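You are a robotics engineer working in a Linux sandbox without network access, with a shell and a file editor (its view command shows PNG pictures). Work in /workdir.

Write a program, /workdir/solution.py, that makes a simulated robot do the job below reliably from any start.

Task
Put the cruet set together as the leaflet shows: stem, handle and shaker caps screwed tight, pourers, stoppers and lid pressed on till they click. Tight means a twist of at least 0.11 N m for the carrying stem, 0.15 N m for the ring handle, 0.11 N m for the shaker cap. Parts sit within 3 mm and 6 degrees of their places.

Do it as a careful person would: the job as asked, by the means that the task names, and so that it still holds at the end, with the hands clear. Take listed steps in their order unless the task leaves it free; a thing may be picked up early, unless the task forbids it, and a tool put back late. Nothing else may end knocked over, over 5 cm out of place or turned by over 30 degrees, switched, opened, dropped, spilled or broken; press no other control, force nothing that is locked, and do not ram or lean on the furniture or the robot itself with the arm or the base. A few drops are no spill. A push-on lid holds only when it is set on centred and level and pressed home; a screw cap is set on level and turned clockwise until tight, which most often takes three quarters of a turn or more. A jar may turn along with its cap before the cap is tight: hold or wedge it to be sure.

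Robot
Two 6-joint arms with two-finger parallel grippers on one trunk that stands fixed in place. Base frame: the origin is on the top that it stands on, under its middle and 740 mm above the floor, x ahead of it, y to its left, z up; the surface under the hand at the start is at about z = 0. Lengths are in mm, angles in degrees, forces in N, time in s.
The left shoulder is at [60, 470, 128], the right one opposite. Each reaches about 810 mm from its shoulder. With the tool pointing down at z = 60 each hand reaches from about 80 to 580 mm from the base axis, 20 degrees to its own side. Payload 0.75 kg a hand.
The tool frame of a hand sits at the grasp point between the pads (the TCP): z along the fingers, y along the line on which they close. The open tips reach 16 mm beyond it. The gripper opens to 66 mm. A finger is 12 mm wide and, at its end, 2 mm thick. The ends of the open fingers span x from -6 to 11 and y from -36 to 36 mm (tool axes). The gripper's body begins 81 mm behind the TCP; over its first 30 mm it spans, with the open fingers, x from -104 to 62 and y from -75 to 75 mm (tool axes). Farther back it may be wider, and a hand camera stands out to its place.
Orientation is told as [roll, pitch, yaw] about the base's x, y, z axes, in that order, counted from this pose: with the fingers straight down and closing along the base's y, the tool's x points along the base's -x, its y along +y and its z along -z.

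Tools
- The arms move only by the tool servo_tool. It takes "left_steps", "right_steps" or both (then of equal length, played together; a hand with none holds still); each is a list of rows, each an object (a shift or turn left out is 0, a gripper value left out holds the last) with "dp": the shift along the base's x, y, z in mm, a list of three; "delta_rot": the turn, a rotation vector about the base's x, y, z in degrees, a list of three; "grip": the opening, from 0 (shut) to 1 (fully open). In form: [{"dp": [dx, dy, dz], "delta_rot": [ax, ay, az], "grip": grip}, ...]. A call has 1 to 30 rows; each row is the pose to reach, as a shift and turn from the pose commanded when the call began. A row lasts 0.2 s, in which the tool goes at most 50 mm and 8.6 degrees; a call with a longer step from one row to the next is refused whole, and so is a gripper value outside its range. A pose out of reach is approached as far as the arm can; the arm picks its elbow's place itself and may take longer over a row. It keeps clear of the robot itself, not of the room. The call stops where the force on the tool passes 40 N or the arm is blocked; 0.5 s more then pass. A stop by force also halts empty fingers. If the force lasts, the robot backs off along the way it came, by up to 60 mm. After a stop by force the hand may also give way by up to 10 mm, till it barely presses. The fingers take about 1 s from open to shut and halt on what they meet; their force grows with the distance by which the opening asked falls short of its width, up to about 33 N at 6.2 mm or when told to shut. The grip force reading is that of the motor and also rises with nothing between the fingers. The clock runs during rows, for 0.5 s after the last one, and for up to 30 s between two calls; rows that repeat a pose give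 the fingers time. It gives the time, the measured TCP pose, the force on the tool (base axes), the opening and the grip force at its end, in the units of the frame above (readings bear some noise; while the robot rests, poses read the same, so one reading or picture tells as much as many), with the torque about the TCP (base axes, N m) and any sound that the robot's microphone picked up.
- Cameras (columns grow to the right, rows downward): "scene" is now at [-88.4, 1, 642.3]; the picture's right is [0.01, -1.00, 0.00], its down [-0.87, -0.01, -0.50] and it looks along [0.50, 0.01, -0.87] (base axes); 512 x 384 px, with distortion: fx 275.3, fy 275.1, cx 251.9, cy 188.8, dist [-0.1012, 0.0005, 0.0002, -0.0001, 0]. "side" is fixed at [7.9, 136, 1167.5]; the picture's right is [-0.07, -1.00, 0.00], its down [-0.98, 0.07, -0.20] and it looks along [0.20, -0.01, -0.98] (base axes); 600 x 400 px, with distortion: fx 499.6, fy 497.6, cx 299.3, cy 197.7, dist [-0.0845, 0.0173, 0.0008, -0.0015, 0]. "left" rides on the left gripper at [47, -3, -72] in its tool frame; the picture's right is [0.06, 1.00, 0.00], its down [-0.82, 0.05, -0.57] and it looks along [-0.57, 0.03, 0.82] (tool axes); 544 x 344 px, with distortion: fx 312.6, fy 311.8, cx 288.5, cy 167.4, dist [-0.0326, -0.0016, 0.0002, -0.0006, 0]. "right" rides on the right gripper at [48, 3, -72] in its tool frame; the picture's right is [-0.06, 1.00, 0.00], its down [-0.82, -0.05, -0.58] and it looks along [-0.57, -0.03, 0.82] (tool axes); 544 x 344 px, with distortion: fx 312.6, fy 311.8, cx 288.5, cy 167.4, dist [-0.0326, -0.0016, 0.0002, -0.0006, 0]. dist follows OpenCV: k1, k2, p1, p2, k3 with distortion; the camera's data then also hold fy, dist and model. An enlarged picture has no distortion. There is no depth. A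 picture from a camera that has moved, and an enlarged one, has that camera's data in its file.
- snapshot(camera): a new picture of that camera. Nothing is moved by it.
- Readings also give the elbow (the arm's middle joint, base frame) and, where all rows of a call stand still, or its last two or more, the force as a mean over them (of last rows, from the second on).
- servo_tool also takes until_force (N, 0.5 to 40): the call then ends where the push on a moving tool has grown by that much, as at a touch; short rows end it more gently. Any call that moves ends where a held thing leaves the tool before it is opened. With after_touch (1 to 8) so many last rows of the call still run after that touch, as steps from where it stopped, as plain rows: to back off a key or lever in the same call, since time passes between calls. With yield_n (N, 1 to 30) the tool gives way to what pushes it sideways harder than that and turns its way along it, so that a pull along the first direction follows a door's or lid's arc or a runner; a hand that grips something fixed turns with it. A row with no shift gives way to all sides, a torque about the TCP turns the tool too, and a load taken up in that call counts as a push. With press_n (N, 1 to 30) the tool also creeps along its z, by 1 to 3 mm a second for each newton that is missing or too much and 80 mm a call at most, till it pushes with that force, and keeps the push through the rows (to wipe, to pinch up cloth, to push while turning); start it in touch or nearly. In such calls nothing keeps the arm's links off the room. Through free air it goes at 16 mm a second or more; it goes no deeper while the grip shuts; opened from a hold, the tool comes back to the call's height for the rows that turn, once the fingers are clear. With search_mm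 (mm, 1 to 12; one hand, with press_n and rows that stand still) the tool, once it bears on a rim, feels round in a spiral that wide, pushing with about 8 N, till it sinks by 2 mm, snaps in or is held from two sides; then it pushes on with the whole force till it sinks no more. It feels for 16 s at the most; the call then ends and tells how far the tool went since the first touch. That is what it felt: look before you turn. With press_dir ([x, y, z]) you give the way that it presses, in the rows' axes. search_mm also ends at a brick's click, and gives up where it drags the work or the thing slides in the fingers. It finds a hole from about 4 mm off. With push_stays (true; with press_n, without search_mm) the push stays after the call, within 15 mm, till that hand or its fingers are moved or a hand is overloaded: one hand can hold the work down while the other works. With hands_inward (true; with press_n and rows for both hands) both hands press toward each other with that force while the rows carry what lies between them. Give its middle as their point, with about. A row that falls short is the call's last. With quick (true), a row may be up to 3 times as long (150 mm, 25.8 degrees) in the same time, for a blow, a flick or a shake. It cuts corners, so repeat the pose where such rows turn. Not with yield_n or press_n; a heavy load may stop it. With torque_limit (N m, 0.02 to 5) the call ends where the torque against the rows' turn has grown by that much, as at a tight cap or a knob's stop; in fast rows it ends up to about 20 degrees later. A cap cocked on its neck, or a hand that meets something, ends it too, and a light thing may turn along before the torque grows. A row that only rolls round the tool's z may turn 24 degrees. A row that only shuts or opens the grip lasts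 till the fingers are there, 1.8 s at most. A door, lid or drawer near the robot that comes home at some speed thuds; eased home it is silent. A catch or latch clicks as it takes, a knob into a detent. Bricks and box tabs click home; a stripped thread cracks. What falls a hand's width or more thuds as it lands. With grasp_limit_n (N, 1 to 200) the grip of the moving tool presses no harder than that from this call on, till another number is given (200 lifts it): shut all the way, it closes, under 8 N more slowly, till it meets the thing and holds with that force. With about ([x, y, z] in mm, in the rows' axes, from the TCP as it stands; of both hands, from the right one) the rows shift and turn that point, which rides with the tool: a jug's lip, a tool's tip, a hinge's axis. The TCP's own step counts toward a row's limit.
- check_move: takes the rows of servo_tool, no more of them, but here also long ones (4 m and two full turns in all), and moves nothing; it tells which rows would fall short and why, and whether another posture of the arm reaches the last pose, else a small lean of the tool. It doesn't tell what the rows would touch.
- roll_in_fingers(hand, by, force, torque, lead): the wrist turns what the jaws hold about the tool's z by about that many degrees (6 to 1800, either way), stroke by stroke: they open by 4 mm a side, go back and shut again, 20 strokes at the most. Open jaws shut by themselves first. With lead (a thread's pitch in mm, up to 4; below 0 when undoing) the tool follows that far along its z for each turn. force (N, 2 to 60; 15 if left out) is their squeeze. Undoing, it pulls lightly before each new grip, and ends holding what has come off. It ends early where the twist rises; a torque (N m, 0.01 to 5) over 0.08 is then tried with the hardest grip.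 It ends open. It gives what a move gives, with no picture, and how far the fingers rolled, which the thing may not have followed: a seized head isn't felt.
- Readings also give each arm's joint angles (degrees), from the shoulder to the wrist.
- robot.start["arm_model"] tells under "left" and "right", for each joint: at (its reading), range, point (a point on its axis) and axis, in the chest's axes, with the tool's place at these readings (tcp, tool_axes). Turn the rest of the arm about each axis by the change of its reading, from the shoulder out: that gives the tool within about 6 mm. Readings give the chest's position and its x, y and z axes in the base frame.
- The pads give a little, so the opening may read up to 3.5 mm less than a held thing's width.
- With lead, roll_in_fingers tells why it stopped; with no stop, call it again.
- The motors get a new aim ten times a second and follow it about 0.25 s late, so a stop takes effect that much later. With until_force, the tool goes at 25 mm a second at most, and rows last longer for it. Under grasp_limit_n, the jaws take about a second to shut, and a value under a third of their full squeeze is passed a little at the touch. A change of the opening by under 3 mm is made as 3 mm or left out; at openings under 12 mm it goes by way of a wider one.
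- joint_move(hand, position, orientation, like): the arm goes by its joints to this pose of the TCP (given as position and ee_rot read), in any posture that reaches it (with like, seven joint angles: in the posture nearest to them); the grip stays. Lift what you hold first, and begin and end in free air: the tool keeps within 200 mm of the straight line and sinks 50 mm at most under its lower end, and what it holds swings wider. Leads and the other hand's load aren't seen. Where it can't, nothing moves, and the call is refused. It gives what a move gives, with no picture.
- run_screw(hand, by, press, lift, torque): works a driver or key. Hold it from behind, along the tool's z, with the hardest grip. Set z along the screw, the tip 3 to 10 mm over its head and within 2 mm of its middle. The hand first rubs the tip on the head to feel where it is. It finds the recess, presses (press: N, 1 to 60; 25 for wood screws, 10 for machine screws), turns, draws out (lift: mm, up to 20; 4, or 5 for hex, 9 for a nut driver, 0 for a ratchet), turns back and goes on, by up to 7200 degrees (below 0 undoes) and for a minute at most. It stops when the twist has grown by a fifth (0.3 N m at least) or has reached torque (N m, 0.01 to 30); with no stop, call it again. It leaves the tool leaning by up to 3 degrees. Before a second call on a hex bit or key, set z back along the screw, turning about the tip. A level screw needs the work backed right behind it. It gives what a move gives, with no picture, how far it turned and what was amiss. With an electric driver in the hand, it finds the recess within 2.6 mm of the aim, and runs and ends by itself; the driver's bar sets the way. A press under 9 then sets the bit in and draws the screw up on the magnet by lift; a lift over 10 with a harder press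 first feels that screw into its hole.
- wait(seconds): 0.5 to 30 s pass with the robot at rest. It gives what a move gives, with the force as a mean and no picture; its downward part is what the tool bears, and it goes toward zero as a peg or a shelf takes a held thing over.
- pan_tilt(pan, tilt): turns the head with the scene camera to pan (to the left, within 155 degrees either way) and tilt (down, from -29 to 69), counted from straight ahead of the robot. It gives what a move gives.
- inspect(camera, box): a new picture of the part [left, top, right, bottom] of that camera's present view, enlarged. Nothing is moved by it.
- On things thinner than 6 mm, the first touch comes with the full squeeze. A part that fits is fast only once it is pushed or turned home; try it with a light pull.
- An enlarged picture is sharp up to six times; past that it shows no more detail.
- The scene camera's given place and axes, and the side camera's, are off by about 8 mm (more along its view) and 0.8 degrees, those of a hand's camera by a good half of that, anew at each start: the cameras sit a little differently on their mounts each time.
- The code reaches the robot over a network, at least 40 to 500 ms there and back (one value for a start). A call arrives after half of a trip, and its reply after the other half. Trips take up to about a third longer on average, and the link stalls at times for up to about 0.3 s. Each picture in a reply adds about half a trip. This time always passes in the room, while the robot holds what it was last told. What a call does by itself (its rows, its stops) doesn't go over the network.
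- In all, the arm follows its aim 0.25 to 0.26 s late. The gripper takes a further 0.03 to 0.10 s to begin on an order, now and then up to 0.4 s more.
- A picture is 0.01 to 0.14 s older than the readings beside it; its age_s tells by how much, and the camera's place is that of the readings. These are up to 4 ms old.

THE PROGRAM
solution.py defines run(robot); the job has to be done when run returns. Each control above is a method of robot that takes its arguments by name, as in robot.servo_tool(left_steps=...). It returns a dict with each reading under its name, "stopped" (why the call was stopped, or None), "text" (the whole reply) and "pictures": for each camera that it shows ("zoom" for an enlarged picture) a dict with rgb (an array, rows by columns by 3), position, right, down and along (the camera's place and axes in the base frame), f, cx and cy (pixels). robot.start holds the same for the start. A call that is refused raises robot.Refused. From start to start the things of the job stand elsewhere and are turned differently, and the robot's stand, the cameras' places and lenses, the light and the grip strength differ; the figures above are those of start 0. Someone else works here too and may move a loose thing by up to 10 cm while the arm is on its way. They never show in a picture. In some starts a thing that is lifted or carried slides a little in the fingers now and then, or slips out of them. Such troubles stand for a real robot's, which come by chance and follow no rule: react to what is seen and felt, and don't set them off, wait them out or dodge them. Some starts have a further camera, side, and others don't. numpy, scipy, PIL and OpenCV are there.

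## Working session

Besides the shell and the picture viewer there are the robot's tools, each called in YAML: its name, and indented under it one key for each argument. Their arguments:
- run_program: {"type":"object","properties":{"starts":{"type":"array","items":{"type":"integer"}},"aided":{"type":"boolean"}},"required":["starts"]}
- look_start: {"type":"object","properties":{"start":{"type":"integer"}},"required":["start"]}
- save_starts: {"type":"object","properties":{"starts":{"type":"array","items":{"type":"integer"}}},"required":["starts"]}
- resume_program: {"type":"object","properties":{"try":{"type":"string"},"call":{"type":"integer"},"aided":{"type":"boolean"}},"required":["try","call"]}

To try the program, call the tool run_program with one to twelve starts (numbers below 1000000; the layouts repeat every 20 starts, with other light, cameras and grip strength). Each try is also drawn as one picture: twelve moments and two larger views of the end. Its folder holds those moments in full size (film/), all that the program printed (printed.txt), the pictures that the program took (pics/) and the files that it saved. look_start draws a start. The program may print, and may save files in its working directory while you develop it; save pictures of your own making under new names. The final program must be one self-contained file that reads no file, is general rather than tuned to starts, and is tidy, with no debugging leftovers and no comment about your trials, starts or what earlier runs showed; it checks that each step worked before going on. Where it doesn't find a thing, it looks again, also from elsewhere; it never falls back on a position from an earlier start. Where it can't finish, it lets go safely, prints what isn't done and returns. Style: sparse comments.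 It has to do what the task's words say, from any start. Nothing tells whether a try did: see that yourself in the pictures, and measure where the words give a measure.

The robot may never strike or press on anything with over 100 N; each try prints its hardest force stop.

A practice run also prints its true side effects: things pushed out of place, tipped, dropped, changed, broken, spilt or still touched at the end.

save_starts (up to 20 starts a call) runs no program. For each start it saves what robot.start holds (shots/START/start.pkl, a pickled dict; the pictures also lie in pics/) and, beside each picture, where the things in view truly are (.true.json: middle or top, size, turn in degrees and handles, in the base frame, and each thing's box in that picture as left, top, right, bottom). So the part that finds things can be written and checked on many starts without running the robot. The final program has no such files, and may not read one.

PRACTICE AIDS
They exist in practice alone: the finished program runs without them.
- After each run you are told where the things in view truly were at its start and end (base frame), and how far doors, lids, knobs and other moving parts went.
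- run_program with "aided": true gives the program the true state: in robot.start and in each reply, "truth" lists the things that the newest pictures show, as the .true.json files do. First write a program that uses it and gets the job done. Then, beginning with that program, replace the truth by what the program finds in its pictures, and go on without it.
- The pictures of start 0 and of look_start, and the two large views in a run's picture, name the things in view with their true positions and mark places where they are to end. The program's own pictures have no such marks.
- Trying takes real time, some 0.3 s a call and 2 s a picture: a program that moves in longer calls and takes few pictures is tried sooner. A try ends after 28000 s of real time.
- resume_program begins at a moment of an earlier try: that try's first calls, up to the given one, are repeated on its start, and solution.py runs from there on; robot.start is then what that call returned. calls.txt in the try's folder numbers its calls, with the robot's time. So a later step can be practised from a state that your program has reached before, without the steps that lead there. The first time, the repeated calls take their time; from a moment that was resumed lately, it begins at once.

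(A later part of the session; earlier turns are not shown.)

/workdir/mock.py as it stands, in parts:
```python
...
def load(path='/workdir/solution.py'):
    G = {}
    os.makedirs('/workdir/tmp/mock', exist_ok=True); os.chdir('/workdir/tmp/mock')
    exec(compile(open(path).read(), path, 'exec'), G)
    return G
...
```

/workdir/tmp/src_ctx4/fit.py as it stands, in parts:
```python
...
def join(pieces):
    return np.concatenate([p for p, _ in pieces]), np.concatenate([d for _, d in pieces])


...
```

```bash
cd /workdir; sed -n '/CHECKPOINT pot/,/CHECKPOINT lid/p' runs/023_start162/trace.txt | grep -E "BLOCK|above|peck|SETB|found|POT" | cut -c1-130 | awk '/POT/{n++; if(n>4) next} {print}' | head -62; grep -o "<block[^>]*>" runs/023_start162/trace.txt | cut -d' ' -f2,4 | uniq | tr '\n' ' '
```

```text
   fit 123 POT call 729 share 0.91 n 269 moved [-1.1 -0.1  0.1  0.  -0.2  0. ] at [307.1 148.2   4. ]
   found [-1.3 -0.1  0.1  0.   0.   0. ] <pot 305,148 z4-74 y-91 t0 err [1.9 0.1 0. ]>
   fit 124 POT call 735 share 0.89 n 233 moved [-0.1  0.6  0.7  0.5 -0.2  0.2] at [307.1 147.5   4.7]
   fit 125 POT call 737 share 0.67 n 230 moved [-0.1  0.  -0.1  0.   0.1  0. ] at [305.2 150.1  30.5]
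   fit 126 POT call 740 share 0.83 n 234 moved [-0.1  0.1  0.   0.   0.1  0. ] at [336.7 -10.9  57.7]
   fit 127 BLOCK call 741 share 0.80 n 79 moved [-1.4 -1.  -0.4  0.1 -0.  -0.2] at [351.8 -40.7  -0.4]
   above 0 [0. 0.] [ 0.2 -0.6 24.8]
   peck 0 [ 2.9 -1.3 22.6] mouth 22.0 across [-0.3 -1. ]
   above 1 [-0.  0.] [-0.9  0.3 25.7]
   peck 1 [ 0.9 -2.2 22.8] mouth 22.0 across [-0.3 -1. ]
   above 2 [ 0.1 -0.6] [-0.4 -1.  25.4]
   peck 2 [ 2.3 -2.4 22.8] mouth 22.0 across [-0.3 -1. ]
   fit 131 BLOCK call 762 share 0.86 n 89 moved [ 0.2  0.2 -0.5 -0.   0.1  0.1] at [352.  -40.5  -0.5]
   above 3 [0.6 0.7] [ 0.2  1.9 25.2]
   peck 3 [ 3.2 -0.9 22.9] mouth 22.0 across [-0.3 -1. ]
   above 4 [-1.1 -0.2] [-1.7 -0.2 25.6]
   peck 4 [ 3.8 -2.8 23.5] mouth 22.0 across [-0.3 -1. ]
   above 5 [ 1.1 -0.7] [ 0.3 -0.4 26.9]
   peck 5 [ 5.  -3.7 23.8] mouth 22.0 across [-0.3 -1. ]
   fit 135 BLOCK call 786 share 0.87 n 85 moved [ 0.1  0.1 -0.4 -0.1  0.   0.1] at [352.2 -40.4  -0.4]
   above 6 [-0.4  1.4] [-0.7  2.  26.8]
   peck 6 [ 1.4 -0.2 22.9] mouth 22.0 across [-0.3 -1. ]
   above 7 [-0.7 -1.4] [-0.7 -1.4 27.4]
   peck 7 [ 2.9 -4.  24. ] mouth 22.0 across [-0.3 -1. ]
   above 8 [1.6 0.6] [ 1.6  0.3 26.2]
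   peck 8 [ 4.  -0.6 22.3] mouth 22.0 across [-0.3 -1. ]
   fit 139 BLOCK call 806 share 0.84 n 80 moved [-0.3 -0.4 -0.6 -0.1  0.1 -0.1] at [351.9 -40.8  -0.6]
   above 9 [-1.7  0.7] [-1.9 -0.  26.8]
   peck 9 [ 2.1 -2.  22.6] mouth 22.0 across [-0.3 -1. ]
   above 10 [ 0.8 -1.8] [ 0.7 -1.1 25.5]
   peck 10 [ 3.8 -4.3 22. ] mouth 22.0 across [-0.3 -1. ]
   above 11 [0.6 2. ] [ 0.4  1.7 26. ]
   peck 11 [ 2.4  0.  21.3] mouth 22.0 across [-0.3 -1. ]
SETBACK the pot does not go into its place
   fit 144 BLOCK call 839 share 0.86 n 92 moved [-0.6 -1.  -0.4  0.2 -0.1 -0.1] at [352.6 -40.7  -0.4]
   above 0 [0. 0.] [ 0.2 -0.1 25.5]
   peck 0 [ 1.7 -1.5 23. ] mouth 22.0 across [-0. -1.]
   above 1 [-0.  0.] [ 0.1  0.2 24.9]
   peck 1 [ 3.4  0.1 22.3] mouth 22.0 across [-0. -1.]
   above 2 [ 0.1 -0.6] [ 0.4 -0.  26.1]
   peck 2 [ 1.7 -2.4 23. ] mouth 22.0 across [-0. -1.]
   fit 148 BLOCK call 860 share 0.86 n 78 moved [ 0.3  0.2 -0.7 -0.1 -0.1  0. ] at [352.9 -40.5  -0.7]
   above 3 [0.6 0.7] [ 0.7  1.1 24.6]
   peck 3 [ 2.2 -0.7 23.3] mouth 22.0 across [-0. -1.]
   above 4 [-1.1 -0.2] [-1.1 -0.8 25.7]
   peck 4 [ 0.  -1.1 23.3] mouth 22.0 across [-0. -1.]
   above 5 [ 1.1 -0.7] [ 1.8 -2.3 27.1]
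   peck 5 [ 2.4 -0.7 23.4] mouth 22.0 across [-0. -1.]
   fit 152 BLOCK call 884 share 0.91 n 87 moved [-0.4  0.1 -0.3  0.2 -0.1 -0. ] at [352.4 -40.4  -0.3]
   above 6 [-0.4  1.4] [-0.1  1.6 26.2]
   peck 6 [-0.   1.2 15.1] mouth 22.0 across [-0. -1.]
   seated pot pecks 7 [0.8 0.8 0.8] [-0.  0.  1.]
350,-39 y-152 350,-40 y-152 350,-39 y-152 350,-40 y-152 351,-38 y-153 352,-37 y-156 352,-36 y-157 353,-35 y-158 
```

```bash
cd /workdir; sed -n '/CHECKPOINT pepper_cap/,$p' runs/023_start175/trace.txt | grep -E "fit .*(SHAKER|POT|STEM|RING)|SETB|CHOOSE|CHECKP" | cut -c1-120 | head -70
```

```text
CHECKPOINT pepper_cap call 591 t 948.8
CHOOSE pepper cap left 7.1 7.1 35 [ 250.  -180.1   21.8   90.     0.    35. ] False
   fit 104 SHAKER call 614 share 0.00 n 6 moved [0. 0. 0. 0. 0. 0.] at [278.2 110.4  13. ]
SETBACK the pepper shaker is not where it was seen
   fit 107 SHAKER call 628 share 0.00 n 3 moved [0. 0. 0. 0. 0. 0.] at [278.2 110.5  13. ]
SETBACK the pepper shaker is not where it was seen
   fit 110 SHAKER call 641 share 0.44 n 16 moved [ 4.9 -1.   0.   0.  -0.  -3.8] at [283.1 109.5  13. ]
   fit 114 SHAKER call 662 share 0.41 n 20 moved [ 0.8 -0.6  0.   0.  -0.  -1.4] at [283.9 108.9  13. ]
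   fit 118 SHAKER call 679 share 0.53 n 36 moved [ 2.6  5.7  0.   0.  -0.  -0.3] at [286.5 114.5  13. ]
   fit 122 SHAKER call 699 share 0.52 n 12 moved [ 0.   1.5  0.   0.  -0.  -0.1] at [286.5 116.   13. ]
SETBACK the pepper cap does not go into its place
CHOOSE pepper cap left 9.0 9.0 30 [ 245.4 -181.1   23.7  119.6    0.    30. ] False
   fit 131 SHAKER call 752 share 0.00 n 6 moved [0. 0. 0. 0. 0. 0.] at [278.2 110.3  13. ]
SETBACK the pepper shaker is not where it was seen
   fit 134 SHAKER call 766 share 0.00 n 2 moved [0. 0. 0. 0. 0. 0.] at [278.3 110.4  13. ]
SETBACK the pepper shaker is not where it was seen
   fit 137 SHAKER call 780 share 0.00 n 1 moved [0. 0. 0. 0. 0. 0.] at [278.3 110.5  13. ]
SETBACK the pepper shaker is not where it was seen
CHOOSE pepper cap left 10.4 10.4 40 [ 248.1 -177.2   22.6   89.6    0.    40. ] False
   fit 144 SHAKER call 815 share 0.96 n 16 moved [-0.9 -0.7 -0.  -0.   0.   0.2] at [277.3 109.6  13. ]
CHECKPOINT pot call 887 t 1378.5
CHOOSE pot left 1.0 1.0 15 [253.9 238.8  72.6 -25.9   0.   15. ] False
   fit 155 POT call 897 share 0.88 n 263 moved [-0.5 -1.9 -0.7 -0.2  0.  -0. ] at [249.2 238.9   3.3]
   fit 156 POT call 903 share 0.86 n 245 moved [-0.8  0.   0.5 -0.3  0.1 -0.2] at [248.6 239.5   3.3]
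   fit 157 POT call 905 share 0.66 n 247 moved [-0.1  0.  -0.1  0.   0.1 -0. ] at [248.2 239.6  31.6]
   fit 158 POT call 907 share 0.86 n 242 moved [-0.   0.1  0.2  0.1  0.1  0. ] at [339.5  90.8  59.2]
   fit 160 POT call 917 share 0.91 n 251 moved [-0.2  0.4 -0.2 -0.2  0.1  0. ] at [339.7  89.9  12.8]
CHECKPOINT lid call 917 t 1417.2
CHOOSE lid left 3.7 3.7 20 [ 252.9 -123.3   29.2  135.     0.    20. ] False
   fit 165 POT call 941 share 0.17 n 18 moved [-3.7 -1.2 -0.   0.  -0.  -0. ] at [336.9  87.3  13. ]
SETBACK the pot is not where it was seen
   fit 168 POT call 954 share 0.50 n 19 moved [-2.3  0.6 -0.   0.  -0.  -0. ] at [338.4  89.1  13. ]
CHECKPOINT ring call 975 t 1501.3
CHOOSE ring right 8.2 8.2 25 [ 430.4 -159.4   23.2  -95.6    0.    25. ] False
   fit 171 RING call 985 share 0.72 n 115 moved [-2.1  0.3 -0.3  0.   0.3 -0.6] at [ 428.9 -152.5    3.8]
   fit 172 RING call 991 share 0.65 n 92 moved [ 0.4  0.1  0.2  0.7 -0.6  0.2] at [ 428.8 -152.2    3.8]
   fit 173 RING call 993 share 0.72 n 93 moved [ 0.1  0.4 -0.3  0.2 -0.1 -0. ] at [ 427.1 -153.8   28.5]
   fit 174 RING call 995 share 0.71 n 93 moved [ 0.1  0.   0.6 -0.7 -0.4 -0.2] at [318.2  22.9 187.7]
   fit 175 STEM call 996 share 0.32 n 28 moved [-0.1 -4.2  0.  -0.1  0.   0. ] at [317.8  19.2  35. ]
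SETBACK the stem is not where it was seen
   fit 176 RING call 1007 share 0.74 n 94 moved [ 1.6 -0.1 -1.6 -0.9 -2.8  3.9] at [ 245.4 -537.3  221.9]
   fit 177 RING call 1009 share 0.75 n 95 moved [ 0.1  0.1  0.5 -0.3 -0.2  0. ] at [317.4  24.6 184.9]
   fit 178 STEM call 1010 share 0.38 n 27 moved [-4.7  2.9  0.   0.   0.1  0. ] at [313.1  26.4  35. ]
SETBACK the stem is not where it was seen
   fit 179 RING call 1020 share 0.75 n 95 moved [ 0.4 -0.2 -0.6 -0.1 -0.1  0.1] at [ 246.2 -536.5  221.7]
   fit 180 RING call 1022 share 0.76 n 92 moved [ 0.1 -0.2  0.5 -0.7 -0.3 -0. ] at [316.9  22.7 185.9]
   fit 181 STEM call 1023 share 0.30 n 16 moved [-1.   2.9 -0.   0.   0.   0. ] at [316.8  26.3  35. ]
SETBACK the stem is not where it was seen
   fit 182 RING call 1026 share 0.68 n 95 moved [-0.1  0.3 -0.2  0.8  0.3 -0.1] at [315.9  21.7 253.7]
   fit 183 RING call 1029 share 0.70 n 93 moved [-0.2 -0.1 -0.4 -0.1  0.6  2.3] at [ 430.6 -154.    34.3]
CHOOSE ring right 28.1 inf 120 [ 434.2 -138.8   24.6   47.2    0.   -30. ] (array([ 130.5, -134.8,    9. ]), array([ 1. 
   fit 184 RING call 1047 share 0.44 n 388 moved [ 1.9  1.3  0.3  2.9 -0.6 -4.6] at [ 433.6 -140.1   13.4]
SETBACK the fingers do not get down to the ring
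CHOOSE ring right 34.5 inf 110 [ 434.1 -139.8   25.8   45.5    0.   -22.4] (array([ 130., -140.,    9.]), array([1., 0.,
   fit 185 RING call 1065 share 0.54 n 340 moved [ 3.  -5.5  0.8 -2.1  0.1  2.2] at [ 433.5 -149.    14.3]
SETBACK the fingers do not get down to the ring
CHOOSE ring right 31.9 inf 120 [ 438.8 -146.5   25.8   46.1    0.   -30.8] (array([ 165.2, -169.5,    9. ]), array([-0.2
   fit 186 RING call 1083 share 0.48 n 392 moved [-2.1 -0.9  0.5 -0.8 -0.6  3.3] at [ 434.4 -149.9   14.7]
SETBACK the fingers do not get down to the ring
CHOOSE ring right 29.8 50.3 110 [ 440.4 -149.8   25.9 -126.5    0.    20.6] (array([ 130.5, -134.8,    9. ]), array([ 1.
   fit 187 RING call 1101 share 0.63 n 259 moved [ 1.  -4.6 -0.3  2.  -2.1  1.3] at [ 439.8 -156.6   14.5]
SETBACK the fingers do not get down to the ring
```

```bash
cd /workdir; cat showfit.py | head -40; python3 showfit.py 023_start175 tmp/a.png 3 1 104 118 144 165 175 184; grep -A12 "fit 183 " runs/023_start175/trace.txt | cut -c1-230
```

```text
"""python3 showfit.py RUN out cols scale n1 n2 ... : draws saved fits (yellow guess, magenta fit)"""
from dev import *
G=load_src('kin','fit','model'); globals().update(G)
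def loadfit(run,n):
    D=pickle.load(open(f'/workdir/runs/{run}/fits/{n if isinstance(n,str) else "%03d"%n}.pkl','rb'))
    v=View(dict(rgb=cv2.imdecode(D['jpg'],1),f=D['f'],cx=D['centre'][0]+.5,cy=D['centre'][1]+.5),D['camera']); v.covered=cv2.imdecode(D['covered'],0)
    D['view']=v
    if 'kind' in D: D['shapes']=G[D['kind'][0]].shapes; D['screen']=[(G[k].shapes,T) for k,T in D['others']]
    return D
def picture(run,n,guess=True):
    D=loadfit(run,n); v=D['view']
    if 'things' in D: return draw(v,[(G[k].shapes,T,(255,0,255)) for _,k,T in D['things']])
    im=draw(v,[(D['shapes'],D['guess'],(0,255,255))]*guess+[(D['shapes'],D['pose'],(255,0,255))],others=D['screen'])
    im[v.covered>0]=im[v.covered>0]//2+np.array([40,0,0],np.uint8)
    cv2.putText(im,f"{n} {D['share']:.2f}",(3,16),0,0.6,(0,0,255),2); return im
if __name__=='__main__':
    run,out,cols,scale=sys.argv[1:5]; ims=[]
    for n in sys.argv[5:]:
        if ':' in n: run,n=n.split(':')
        ims.append(picture(run,int(n) if n.isdigit() else n))
    mont(ims,out,int(cols),float(scale))
   fit 183 RING call 1029 share 0.70 n 93 moved [-0.2 -0.1 -0.4 -0.1  0.6  2.3] at [ 430.6 -154.    34.3]
#1030 t=1585.3 servo_tool right n=3 [[-2.4, 3.2, -13.7], [0.1, -0.7, 0.5]]  -> p=[423.9, -153.1, 39.5] r=[-0.4, 29.2, 168.8] F=[2.2, 1.1, 3.7] M=[-0.11, 0.15, -0.02] w=16.9 g=32.8 
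   settle 0 12 [1.7 0.3 0.3]
#1031 t=1586.8 servo_tool right n=4 [[-1.4, -0.0, -12.2], [-0.2, -0.2, 0.3]]  -> p=[423.1, -152.5, 33.5] r=[-0.8, 30.2, 169.0] F=[0.2, 1.6, 8.9] M=[-0.19, 0.11, -0.01] w=16.9 g=33.7 
   settle 1 0 [1.1 0.9 6.3]
#1032 t=1587.8 servo_tool right n=2 [[4.3, 0.1, 0.2], [0.2, 0.1, -0.2]]  -> p=[423.5, -152.2, 33.2] r=[-0.8, 30.2, 169.0] F=[-7.7, -7.4, 10.0] M=[-0.01, 0.04, -0.16] w=16.9 g=33.3 
   settle 2 0 [1.5 1.2 6. ]
#1033 t=1588.8 servo_tool right n=2 [[-1.2, -1.3, -3.8], [-0.3, 0.5, -0.0]]  -> p=[423.8, -151.9, 33.0] r=[-0.6, 30.2, 169.3] F=[-6.6, -6.7, 11.9] M=[-0.01, -0.05, 0.02] w=16.9 g=33.5 
   settle 3 0 [1.8 1.5 5.8]
#1034 t=1589.8 servo_tool right n=2 [[-2.9, -3.3, -5.6], [-0.5, 0.7, -0.1]]  -> p=[425.2, -151.9, 31.9] r=[-0.6, 30.1, 169.3] F=[-4.0, -4.6, 14.3] M=[0.07, -0.12, 0.04] w=16.6 g=32.9 
   settle 4 0 [3.2 1.5 4.8]
#1035 t=1591.3 servo_tool right n=4 [[-3.6, 2.0, -7.5], [0.0, 0.1, 0.0]]  -> p=[426.5, -152.2, 30.3] r=[-0.7, 30.5, 168.9] F=[0.7, -3.1, 19.4] M=[-0.14, 0.11, -0.07] w=16.4 g=32.9 
#1036 t=1593.2 servo_tool right n=1 [0.4]  -> p=[426.7, -152.1, 30.2] r=[-0.8, 30.5, 169.0] F=[0.8, 1.2, 0.0] M=[-0.03, 0.08, 0.0] w=27.4 g=0.1 
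```

View /workdir/tmp/a.png

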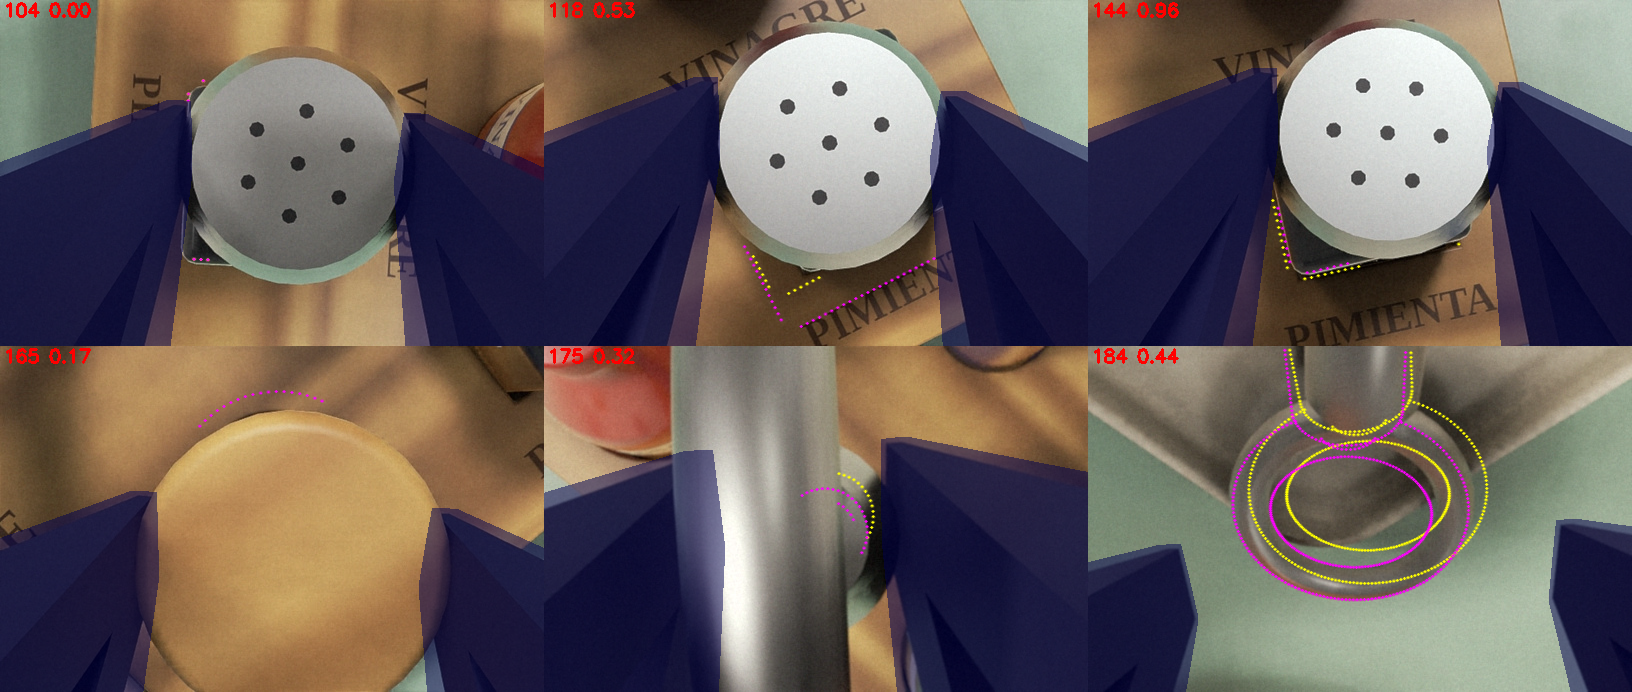

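```bash
cd /workdir; sed -n '/CHECKPOINT oil_cruet/,/CHECKPOINT vinegar_cruet/p' runs/023_start160/trace.txt | grep -E "fit |above|peck" | cut -c1-110 | head -12;  python3 showfit.py 023_start162 tmp/a.png 3 1 126 127 143 144 023_start160:82 83
```

```text
   fit 26 OIL call 159 share 0.65 n 295 moved [-0.8 -1.5  1.1  0.6 -0.3  0.1] at [358.8 247.8   5. ]
   fit 27 OIL call 165 share 0.57 n 157 moved [ 0.1 -0.6  0.2 -0.1 -0.2 -0.1] at [359.  246.6   5.5]
   fit 28 OIL call 167 share 0.54 n 154 moved [ 0.9  1.3 -0.1  0.6 -0.5 -0.1] at [358.  250.2  31.4]
   fit 29 OIL call 170 share 0.62 n 157 moved [ 0.7 -1.7  0.1 -0.9 -0.3  0.3] at [196.4 -30.1  56.7]
   fit 30 BLOCK call 171 share 0.89 n 68 moved [ 0.7 -0.3 -0.3  0.   0.   0.2] at [259.6 -61.9  -0.3]
   above 0 [0. 0.] [-0.7 -0.1 25.9]
   peck 0 [-0.3 -0.5 20.6] mouth 22.0 across [-0.7 -0.8]
   fit 31 OIL call 179 share 0.69 n 172 moved [-0.  -0.4  0.  -0.4 -0.2  0.1] at [194.3 -29.7  44.6]
   above 1 [-0.  0.] [ 0.5  0.4 24.5]
   peck 1 [-0.5 -0.9 20.9] mouth 22.0 across [-0.7 -0.8]
   fit 32 OIL call 186 share 0.68 n 173 moved [-0.1 -0.2  0.  -0.1  0.   0. ] at [195.3 -31.3  46. ]
   above 2 [ 0.1 -0.6] [ 0.3 -1.  26.6]
```

View /workdir/tmp/a.png

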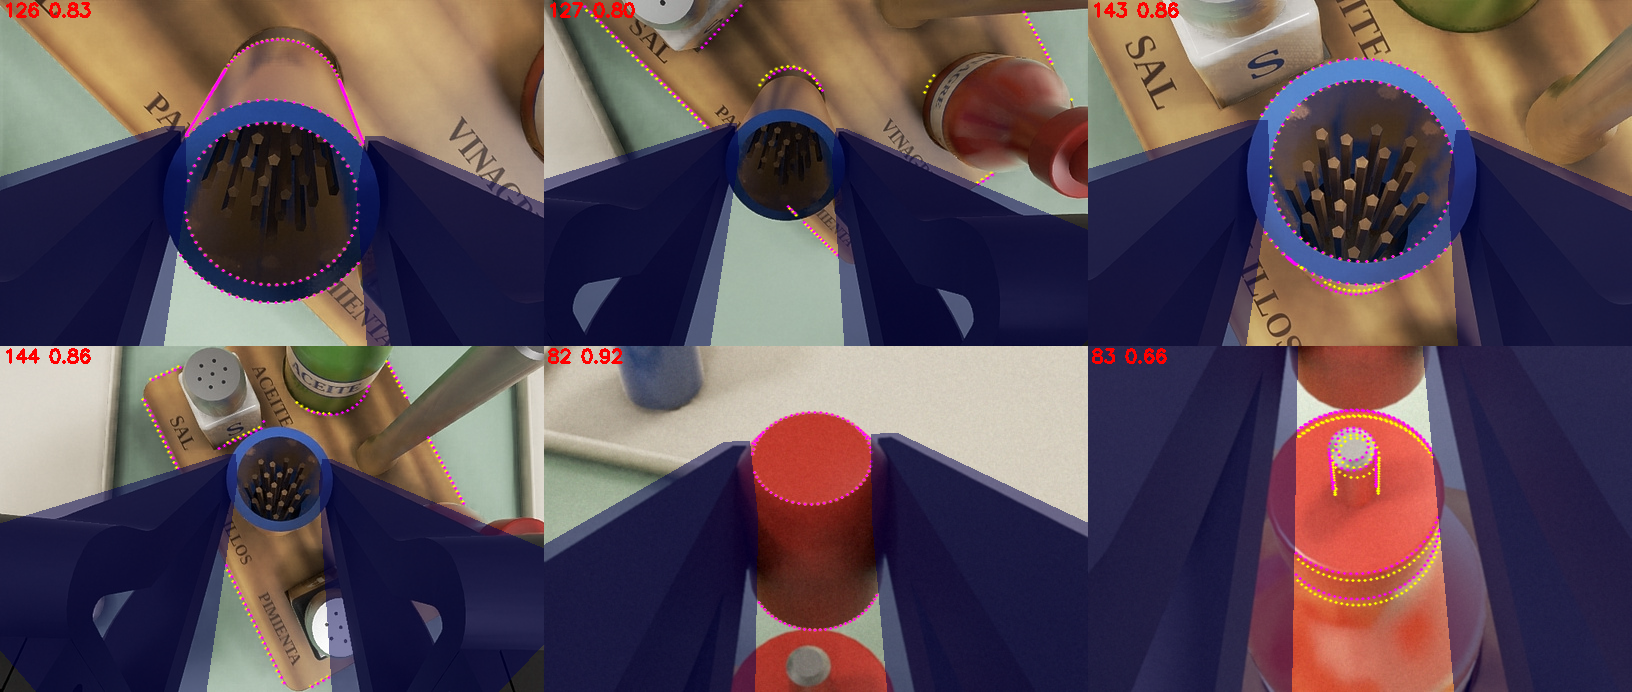

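```bash
cd /workdir; ls runs/023_start160/fits | grep ^s | tail -3; python3 - <<'E'
import pickle,cv2,glob,numpy as np
f=sorted(glob.glob('/workdir/runs/023_start160/fits/s*.pkl'))[-1]
D=pickle.load(open(f,'rb')); im=cv2.imdecode(D['jpg'],1)[...,::-1]
print(im.shape); cv2.imwrite('/workdir/tmp/a.png',im[100:600,100:1200])
E
```

```text
s0917.pkl
s0959.pkl
s1120.pkl
(768, 1415, 3)
```

View /workdir/tmp/a.png

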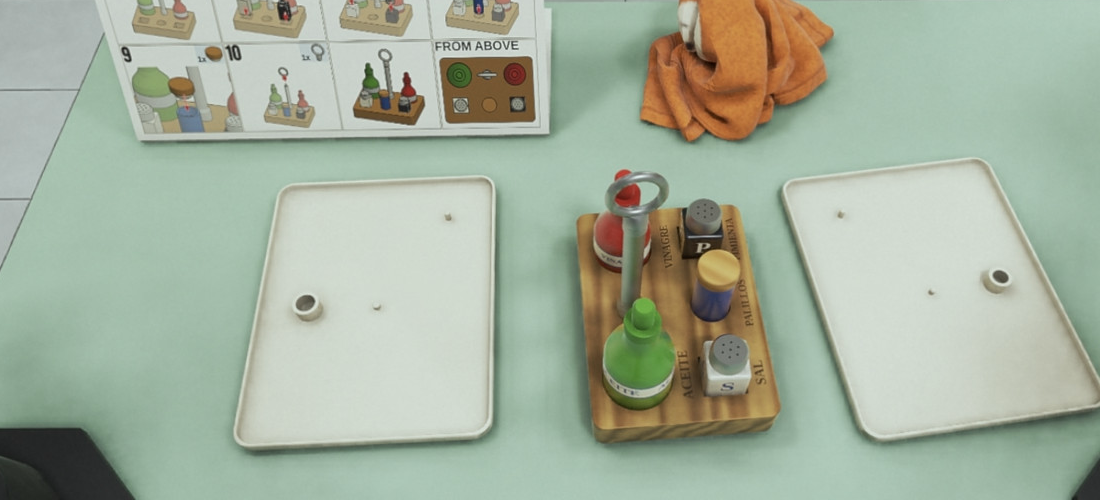

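```bash
cd /workdir; cat > tw.py <<'E'
import sys, re, glob, numpy as np
for d in sorted(glob.glob(f'/workdir/runs/{sys.argv[1]}_start*')):
    S=[]; yaw=None
    for l in open(d+'/trace.txt'):
        w=l.split()
        if l.startswith('SCREW'): S.append([' '.join(w[1:3]),[],[],0])
        elif l.startswith('   stroke'): S[-1][1].append((int(w[1]),int(w[2]),float(w[4])))
        elif l.startswith('   look'): m=re.search(r'z(\d+)-\d+ y(-?\d+)',l); S[-1][2].append(m and m[2])
        elif l.startswith('#') and S and ' g=' in l: S[-1][3]=max(S[-1][3],float(re.search(r' g=(\S+)',l)[1]))
    for n,st,y,g in S[:int(sys.argv[2]) if len(sys.argv)>2 else 9]:
        if st: print(d[-3:],n[:9],f'g{g:.0f} base {np.percentile([s[2] for s in st],30):.2f} end {st[-1][1]} yaw {y[0]}>{y[-1]}:',' '.join(f'{s[2]*100:.0f}' for s in st[-18:]))
E
python3 tw.py 023 5; sed -n '/CHECKPOINT ring/,$p' runs/023_start162/trace.txt | grep -E "look|SETB|fit .*RING" | cut -c1-150 | tail -12
```

```text
160 stem 3.8 g30 base 0.10 end 1448 yaw -158>-158: 14 13 12 10 10 6 11 10 13 11 9 6 18 18 29 30 27 29
160 salt cap g30 base 0.09 end 546 yaw 52>-130: 14 8 16 7 12 12 9 9 12 15 9 16 10 11 22 28 27 39
160 pepper ca g30 base 0.11 end 560 yaw -124>55: 11 11 9 10 14 13 8 11 8 16 12 16 24 19 25 31 30 54
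160 ring 4.0 g30 base 0.13 end 1469 yaw -79>-79: 14 16 12 15 17 14 15 16 17 21 16 8 6 23 30 36 37 40
162 stem 4.0 g28 base 0.09 end 1472 yaw -156>-166: 13 10 9 8 9 10 9 11 6 9 8 11 14 18 22 25 27 36
162 salt cap g27 base 0.08 end 554 yaw -62>115: 12 6 11 7 11 10 10 11 6 8 6 7 16 20 15 20 24 44
162 pepper ca g28 base 0.10 end 560 yaw 82>-100: 10 13 16 9 13 15 8 11 9 7 7 16 16 19 30 16 26 39
162 ring 4.2 g27 base 0.10 end 1444 yaw -95>83: 14 12 10 15 11 12 11 17 12 13 9 9 14 14 10 11 17 11
162 ring 5.2 g28 base 0.17 end 1563 yaw -87>-120: 27 33 36 36 22 -9 18 12 6 23 52 22 38 18 15 14 29 67
173 stem 4.2 g32 base 0.16 end 1844 yaw 152>137: 32 30 22 19 21 30 29 22 15 20 30 30 23 17 19 35 28 21
173 stem 4.4 g32 base 0.19 end 2246 yaw 137>137: 21 30 29 24 15 20 31 32 20 14 22 32 25 20 17 16 31 28
173 stem 7.1 g32 base 0.20 end 2648 yaw 137>137: 15 31 26 24 17 15 30 28 20 20 17 29 27 26 22 22 31 26
173 stem 11.7 g32 base 0.19 end 3050 yaw 137>137: 18 30 30 22 17 19 31 27 22 18 19 28 32 23 20 17 31 31
173 stem 5.6 g32 base 0.20 end 3452 yaw 137>137: 21 30 27 23 19 20 28 26 19 17 21 32 29 21 17 20 32 30
175 stem 4.2 g34 base 0.10 end 1442 yaw -154>-155: 11 14 10 11 14 9 9 11 9 12 9 8 14 19 24 27 30 30
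175 salt cap g34 base 0.09 end 548 yaw 56>-127: 9 9 9 10 6 0 8 9 5 12 12 7 11 14 21 26 30 64
175 pepper ca g34 base 0.07 end 548 yaw -94>83: 12 13 11 11 10 7 3 4 7 5 8 7 8 16 21 29 28 37
   fit 179 RING call 1066 share 0.69 n 131 moved [-0.4 -0.6  0.2  0.  -0.   0.1] at [369.8 -72.5 155.2]
   look [369.8 -72.5 155.2] 93 <ring 367,-71 z155-215 y-87 t0 err [ 2.8 -1.5  0. ]> <block 350,-40 z0-46 y-152 t0 err [ 2.8 -0.7  0. ]>
   fit 180 RING call 1084 share 0.74 n 196 moved [-0.3  1.   0.4  0.  -0.3 -3.5] at [369.5 -71.5 155.4]
   look [369.4 -71.5 155.4] 65 <ring 367,-70 z155-215 y-115 t0 err [ 2.4 -1.5  0. ]> <block 351,-38 z0-46 y-153 t0 err [ 1.5 -1.7  0. ]>
   fit 181 RING call 1090 share 0.70 n 135 moved [-0.2  0.7  0.2 -0.  -0.  -1.6] at [369.2 -70.8 155.2]
   look [369.2 -70.8 155.2] 62 <ring 367,-70 z155-215 y-118 t0 err [ 2.2 -0.8  0. ]> <block 352,-37 z0-46 y-156 t0 err [ 0.3 -2.   0. ]>
   fit 182 RING call 1104 share 0.76 n 190 moved [-0.2  0.7  0.1 -0.1 -0.3 -1.9] at [369.1 -70.  155.1]
   look [369.  -70.  155.1] 61 <ring 367,-69 z155-215 y-119 t0 err [ 2. -1.  0.]> <block 352,-36 z0-46 y-157 t0 err [ 0.1 -2.2  0. ]>
   fit 183 RING call 1111 share 0.72 n 134 moved [-0.3  1.   0.1  0.  -0.  -0.9] at [368.7 -69.  155.1]
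   look [368.7 -69.  155.1] 60 <ring 366,-68 z155-215 y-120 t0 err [ 2.7 -1.   0. ]> <block 353,-35 z0-46 y-158 t0 err [-1.2 -2.2  0. ]>
   fit 184 RING call 1121 share 0.72 n 161 moved [ 0.8  0.2 -0.3 -0.  -0.3 -1.9] at [369.5 -68.8 154.7]
   look [369.5 -68.8 154.7] 60 <ring 366,-68 z155-215 y-120 t0 err [ 3.5 -0.8  0. ]> <block 353,-35 z0-46 y-158 t0 err [-0.4 -2.   0. ]>
```

```bash
cd /workdir; sed -n '/^SCREW ring/,$p' runs/023_start162/trace.txt | grep -E "look|SETB|stroke|options|^#.*'grip'|fit .*RING" | sed 's/<block.*//' | cut -c1-130 | sed -n '20,200p' | awk '/stroke 6 /{printf "%s:%s ", $3,$5; next} /fit /{printf "\n[%s %s] ", $2,$7; next} /options/{next} {print}' | head -50
```

```text
[172 0.73]    look [369.8 -72.  157.9] -96 <ring 367,-71 z158-218 y84 t0 err [ 2.8 -1.  -0.5]> 
   stroke 100 643 twist 0.09 [-0.5 -0.7 -0.7] 
   stroke 80 723 twist 0.1 [-0.8 -0.5 -0.8] 

[173 0.71]    look [369.5 -73.  158.3] 84 <ring 367,-71 z157-217 y-96 t0 err [ 2.5 -2.  -0. ]> 
   stroke 100 823 twist 0.11 [-0.3  0.  -1.2] 
   stroke 81 905 twist 0.13 [-0.6  0.3 -1.3] 

[174 0.76]    look [369.7 -72.4 156.4] -96 <ring 367,-71 z157-217 y84 t0 err [ 2.7 -1.4 -0.5]> 
   stroke 100 1005 twist 0.14 [-1.2 -0.3 -0.4] 
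   stroke 80 1085 twist 0.12 [-0.2  0.4 -0.3] 

[175 0.74]    look [369.5 -72.9 157.3] 83 <ring 367,-71 z156-216 y-96 t0 err [ 2.5 -1.9 -0. ]> 
   stroke 100 1185 twist 0.1 [0.3 0.1 1.1] 
   stroke 81 1266 twist 0.15 [-0.5 -0.4  1. ] 

[176 0.76]    look [369.6 -72.6 156.4] -97 <ring 367,-71 z156-216 y83 t0 err [ 2.6 -1.6 -0.5]> 
   stroke 100 1366 twist 0.11 [ 0.6 -0.5  1.5] 
1372:0.12 1378:0.11 1384:0.17 1390:0.12 1396:0.13 1402:0.09 1408:0.09 1414:0.14 1420:0.14 1426:0.1 1432:0.11 1438:0.17 1444:0.11 
[177 0.38] SETBACK the ring is not where it was seen

[178 0.76]    look [370.2 -71.9 154.5] 93 <ring 367,-71 z155-215 y-87 t0 err [ 3.2 -0.9  0. ]> 

[179 0.69]    look [369.8 -72.5 155.2] 93 <ring 367,-71 z155-215 y-87 t0 err [ 2.8 -1.5  0. ]> 
1450:0.2 1456:0.15 1462:0.14 1468:0.21 1474:0.24 1480:0.27 1486:0.33 1492:0.36 1498:0.36    stroke 3 1501 twist 0.22 [-0.8  0.5 -0.3] stopped in row 1 (right hand): the torque grew by the amount asked; the commanded pos

[180 0.74]    look [369.4 -71.5 155.4] 65 <ring 367,-70 z155-215 y-115 t0 err [ 2.4 -1.5  0. ]> 
   stroke 1 1502 twist -0.09 [-0.9  0.2 -0. ] stopped in row 1 (right hand): the torque grew by the amount asked; the commanded po

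[181 0.70]    look [369.2 -70.8 155.2] 62 <ring 367,-70 z155-215 y-118 t0 err [ 2.2 -0.8  0. ]> 
1508:0.18 1514:0.12 1520:0.06 1526:0.23 1532:0.52    stroke 1 1533 twist 0.22 [-1.1  0.2  0.7] stopped in row 1 (right hand): the torque grew by the amount asked; the commanded pos

[182 0.76]    look [369.  -70.  155.1] 61 <ring 367,-69 z155-215 y-119 t0 err [ 2. -1.  0.]> 
   stroke 0 1533 twist 0.38 [-0.5  0.9  1.7] stopped in row 1 (right hand): the torque grew by the amount asked; the commanded pos

[183 0.72]    look [368.7 -69.  155.1] 60 <ring 366,-68 z155-215 y-120 t0 err [ 2.7 -1.   0. ]> 
1539:0.18 1545:0.15 1551:0.14 1557:0.29 1563:0.67 
[184 0.72]    look [369.5 -68.8 154.7] 60 <ring 366,-68 z155-215 y-120 t0 err [ 3.5 -0.8  0. ]> 
```

```bash
cd /workdir; sed -n '/^def hidden/,$p' src/fit.py; grep -n "^def \|^class " src/fit.py | head -20
```

```text
def hidden(shapes, P, eye, margin):
    rays = eye - P
    rays /= np.linalg.norm(rays, axis=1)[:, None]
    pts = P[:, None] + MARCH[None, :, None] * rays[:, None]
    return np.any([s.inside(pts, margin).any(1) for s in shapes], axis=0)


def outline(shapes, eye, step):
    """Edge points and their directions, as seen from an eye in the thing's own frame."""
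    P, D = join([s.contour(eye, step) for s in shapes])
    keep = ~hidden(shapes, P, eye, -0.25)
    return P[keep], D[keep]


# ---------------------------------------------------------------- pictures and edge fitting

class View:
    """An undistorted picture with its camera frame and a mask of what the fingers cover."""

    def __init__(self, picture, camera):
        self.rgb = picture['rgb']
        self.f, self.centre = picture['f'], np.array([picture['cx'], picture['cy']]) - 0.5
        self.size = np.array(self.rgb.shape[1::-1])
        self.camera = camera
        self.smooth = cv2.GaussianBlur(self.rgb.astype(np.float32), (0, 0), 0.8)
        self.covered = np.zeros(self.rgb.shape[:2], np.uint8)

    def pixel(self, pts):
        """Pixels of points given in the camera's frame."""
        return self.f * pts[..., :2] / np.maximum(pts[..., 2:], 1.0) + self.centre

    def project(self, pts):
        return self.pixel(apply(inv(self.camera), pts))

    def ray(self, uv):
        return self.camera[:3, :3] @ np.r_[(np.asarray(uv) - self.centre) / self.f, 1]

    def on_level(self, uv, z):
        d = self.ray(uv)
        return self.camera[:3, 3] + d * (z - self.camera[2, 3]) / d[2]

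    def clear(self, uv, border=3):
        ok = np.all((uv > border) & (uv < self.size - 1 - border), axis=-1)
        i = np.clip(uv, 0, self.size - 1).astype(int)
        return ok & (self.covered[i[..., 1], i[..., 0]] == 0)

    def sample(self, uv, image=None):
        image = self.smooth if image is None else image
        flat = uv.reshape(-1, uv.shape[-2], 2).astype(np.float32)
        out = cv2.remap(image, flat, None, cv2.INTER_LINEAR, borderMode=cv2.BORDER_REPLICATE)
        return out.reshape(uv.shape[:-1] + image.shape[2:])

    def edges(self, shapes, T, others=(), spacing=5.0):
        """Visible edge points of a thing at pose T: own coordinates, pixels and picture normals."""
        M = inv(self.camera) @ T
        P, D = outline(shapes, inv(M)[:3, 3], max(0.5, spacing * max(M[2, 3], 60) / self.f))
        uv = self.pixel(apply(M, P))
        along = self.pixel(apply(M, P + 0.2 * D)) - uv
        size = np.linalg.norm(along, axis=1)
        keep = self.clear(uv) & (size > 0.03 * self.f / max(M[2, 3], 60)) & (apply(M, P)[:, 2] > 20)
        for other, U in others:
            if keep.any():
                back = inv(U)
                keep[keep] = ~hidden(other, apply(back @ T, P[keep]), apply(back, self.camera[:3, 3]), 1.2)
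        along = along[keep] / size[keep, None]
        return P[keep], uv[keep], np.column_stack([-along[:, 1], along[:, 0]])

    def profiles(self, uv, normal, reach):
        """Edge strength along each normal, from -reach to reach pixels."""
        steps = np.arange(-reach - 1, reach + 2.0)
        along = np.column_stack([normal[:, 1], -normal[:, 0]])
        line_pts = uv[:, None] + steps[None, :, None] * normal[:, None]
        colour = sum(self.sample(line_pts + k * along[:, None]) for k in (-1.5, 0, 1.5)) / 3
        strength = np.linalg.norm(colour[:, 2:] - colour[:, :-2], axis=2) / 2
        return strength * self.clear(line_pts[:, 1:-1], 1)

    def match(self, uv, normal, reach):
        """Offset of the likeliest edge along each normal, and how far it can be trusted."""
        g = self.profiles(uv, normal, reach + 1)
        mid = g[:, 1:-1]
        offsets = np.arange(-reach, reach + 1.0)
        peak = (mid >= g[:, :-2]) & (mid > g[:, 2:])
        merit = peak * mid / (mid + 10) * np.exp(-0.5 * (offsets / (0.6 * reach)) ** 2)
        k, rows = merit.argmax(1), np.arange(len(g))
        a, b, c = g[rows, k], g[rows, k + 1], g[rows, k + 2]
        fine = 0.5 * (a - c) / np.minimum(a - 2 * b + c, -1e-6)
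        return offsets[k] + np.clip(fine, -0.5, 0.5), (merit[rows, k] > 0) * b * b / (b * b + 25)

    def best_shift(self, uv, normal, reach):
        """The shift in the picture that puts the most edge under the given edge points."""
        stride = max(1.0, reach / 22)
        blur = cv2.GaussianBlur(self.smooth, (0, 0), 0.6 * stride)
        gx, gy = (cv2.Sobel(blur, cv2.CV_32F, *d) / 8 * stride ** 0.5 for d in ((1, 0), (0, 1)))
        free = (self.covered == 0).astype(np.float32)
        tensor = np.dstack([(gx * gx).sum(2), 2 * (gx * gy).sum(2), (gy * gy).sum(2)]) * free[..., None]
        every = max(1, len(uv) // 160)
        uv, normal = uv[::every], normal[::every]
        grid = np.arange(-reach, reach + 0.1, stride)
        shifts = np.stack(np.meshgrid(grid, grid), -1).reshape(-1, 2)
        t = self.sample(uv[None] + shifts[:, None], tensor)
        across = (t * np.column_stack([normal[:, 0] ** 2, normal[:, 0] * normal[:, 1], normal[:, 1] ** 2])).sum(2)
        total = t[..., 0] + t[..., 2]
        score = (np.maximum(across, 0) ** 2 / (total + 1e-3) / (total + 16)).mean(1)
        return shifts[np.argmax(score - 0.04 * (shifts ** 2).sum(1) / reach ** 2)]


class Fit:
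    """A fitted pose, with the share of edge points that were found and their number."""

    def __init__(self, pose, share, count, information=None):
        self.pose, self.share, self.count, self.information = pose, share, count, information


def belief(shift, rotation, axes=np.eye(3), pivot=np.zeros(3)):
    """Information matrix of a pose known to so many mm and degrees along given axes, about a pivot."""
    sigma = np.r_[np.broadcast_to(shift, 3), np.broadcast_to(rotation, 3)]
    lever = np.eye(6)
    lever[:3, 3:] = np.radians(np.cross(np.eye(3), pivot)).T
    A = np.kron(np.eye(2), axes.T) @ lever
    return A.T @ np.diag(1.0 / sigma ** 2) @ A


def pixel_rates(view, T, P):
    """Pixels per mm of shift and per degree of turn of a thing, for each of its points."""
    arm = P @ T[:3, :3].T
    c = apply(inv(view.camera), arm + T[:3, 3])
    d = np.zeros((len(P), 2, 3))
    d[:, 0, 0] = d[:, 1, 1] = view.f / c[:, 2]
    d[:, :, 2] = -view.f * c[:, :2] / c[:, 2:] ** 2
    d = d @ view.camera[:3, :3].T
    return np.concatenate([d, np.radians(np.cross(arm[:, None], d))], axis=2)


def refine(views, shapes, guess, prior, others=(), search=0.0, start=None):
    """Fits a thing's pose to the edges in the views; search is how many mm the guess may be off."""
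    T = guess if start is None else start
    main = views[0]
    if search:
        P, uv, normal = main.edges(shapes, T, others)
        if len(P) < 12:
            return Fit(T, 0.0, 0)
        depth = apply(inv(main.camera) @ T, P)[:, 2].mean()
        shift = main.best_shift(uv, normal, max(4.0, search * main.f / depth))
        J = pixel_rates(main, T, P).mean(0)
        T = step_pose(T, np.linalg.solve(4 * J.T @ J + prior, 4 * J.T @ shift))
    share = count = 0
    H = np.zeros((6, 6))
    for reach in (12, 8, 5, 3, 3):
        found = []
        for view in views:
            P, uv, normal = view.edges(shapes, T, others)
            if len(P):
                offset, trust = view.match(uv, normal, reach)
                found.append((view, P, uv + offset[:, None] * normal, normal, trust))
        count = sum(len(f[1]) for f in found)
        if count < 12:
            return Fit(T, 0.0, count)
        trust = np.concatenate([f[4] for f in found])
        for width in (0.6 * reach, 0.35 * reach, 0.25 * reach):
            J = np.concatenate([(pixel_rates(v, T, P) * n[..., None]).sum(1) for v, P, _, n, _ in found])
            miss = np.concatenate([((aim - v.project(apply(T, P))) * n).sum(1) for v, P, aim, n, _ in found])
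            w = trust / (1 + (miss / width) ** 2) ** 2 * min(0.5, 60.0 / count)
            H = J.T @ (J * w[:, None])
            T = step_pose(T, np.linalg.solve(H + prior, J.T @ (w * miss) - prior @ pose_gap(T, guess)))
        share = float(np.mean(trust * np.exp(-0.5 * (miss / 1.2) ** 2)))
    return Fit(T, share, count, H)
5:class Lathe:
40:class Slab:
71:class Hoop:
90:def circle(r, z, step, at=(0.0, 0.0)):
96:def line(a, b, step):
101:def rectangle(hx, hy, z, step, at=(0.0, 0.0), trim=1.5):
106:def join(pieces):
113:def hidden(shapes, P, eye, margin):
120:def outline(shapes, eye, step):
129:class View:
219:class Fit:
226:def belief(shift, rotation, axes=np.eye(3), pivot=np.zeros(3)):
235:def pixel_rates(view, T, P):
246:def refine(views, shapes, guess, prior, others=(), search=0.0, start=None):
```

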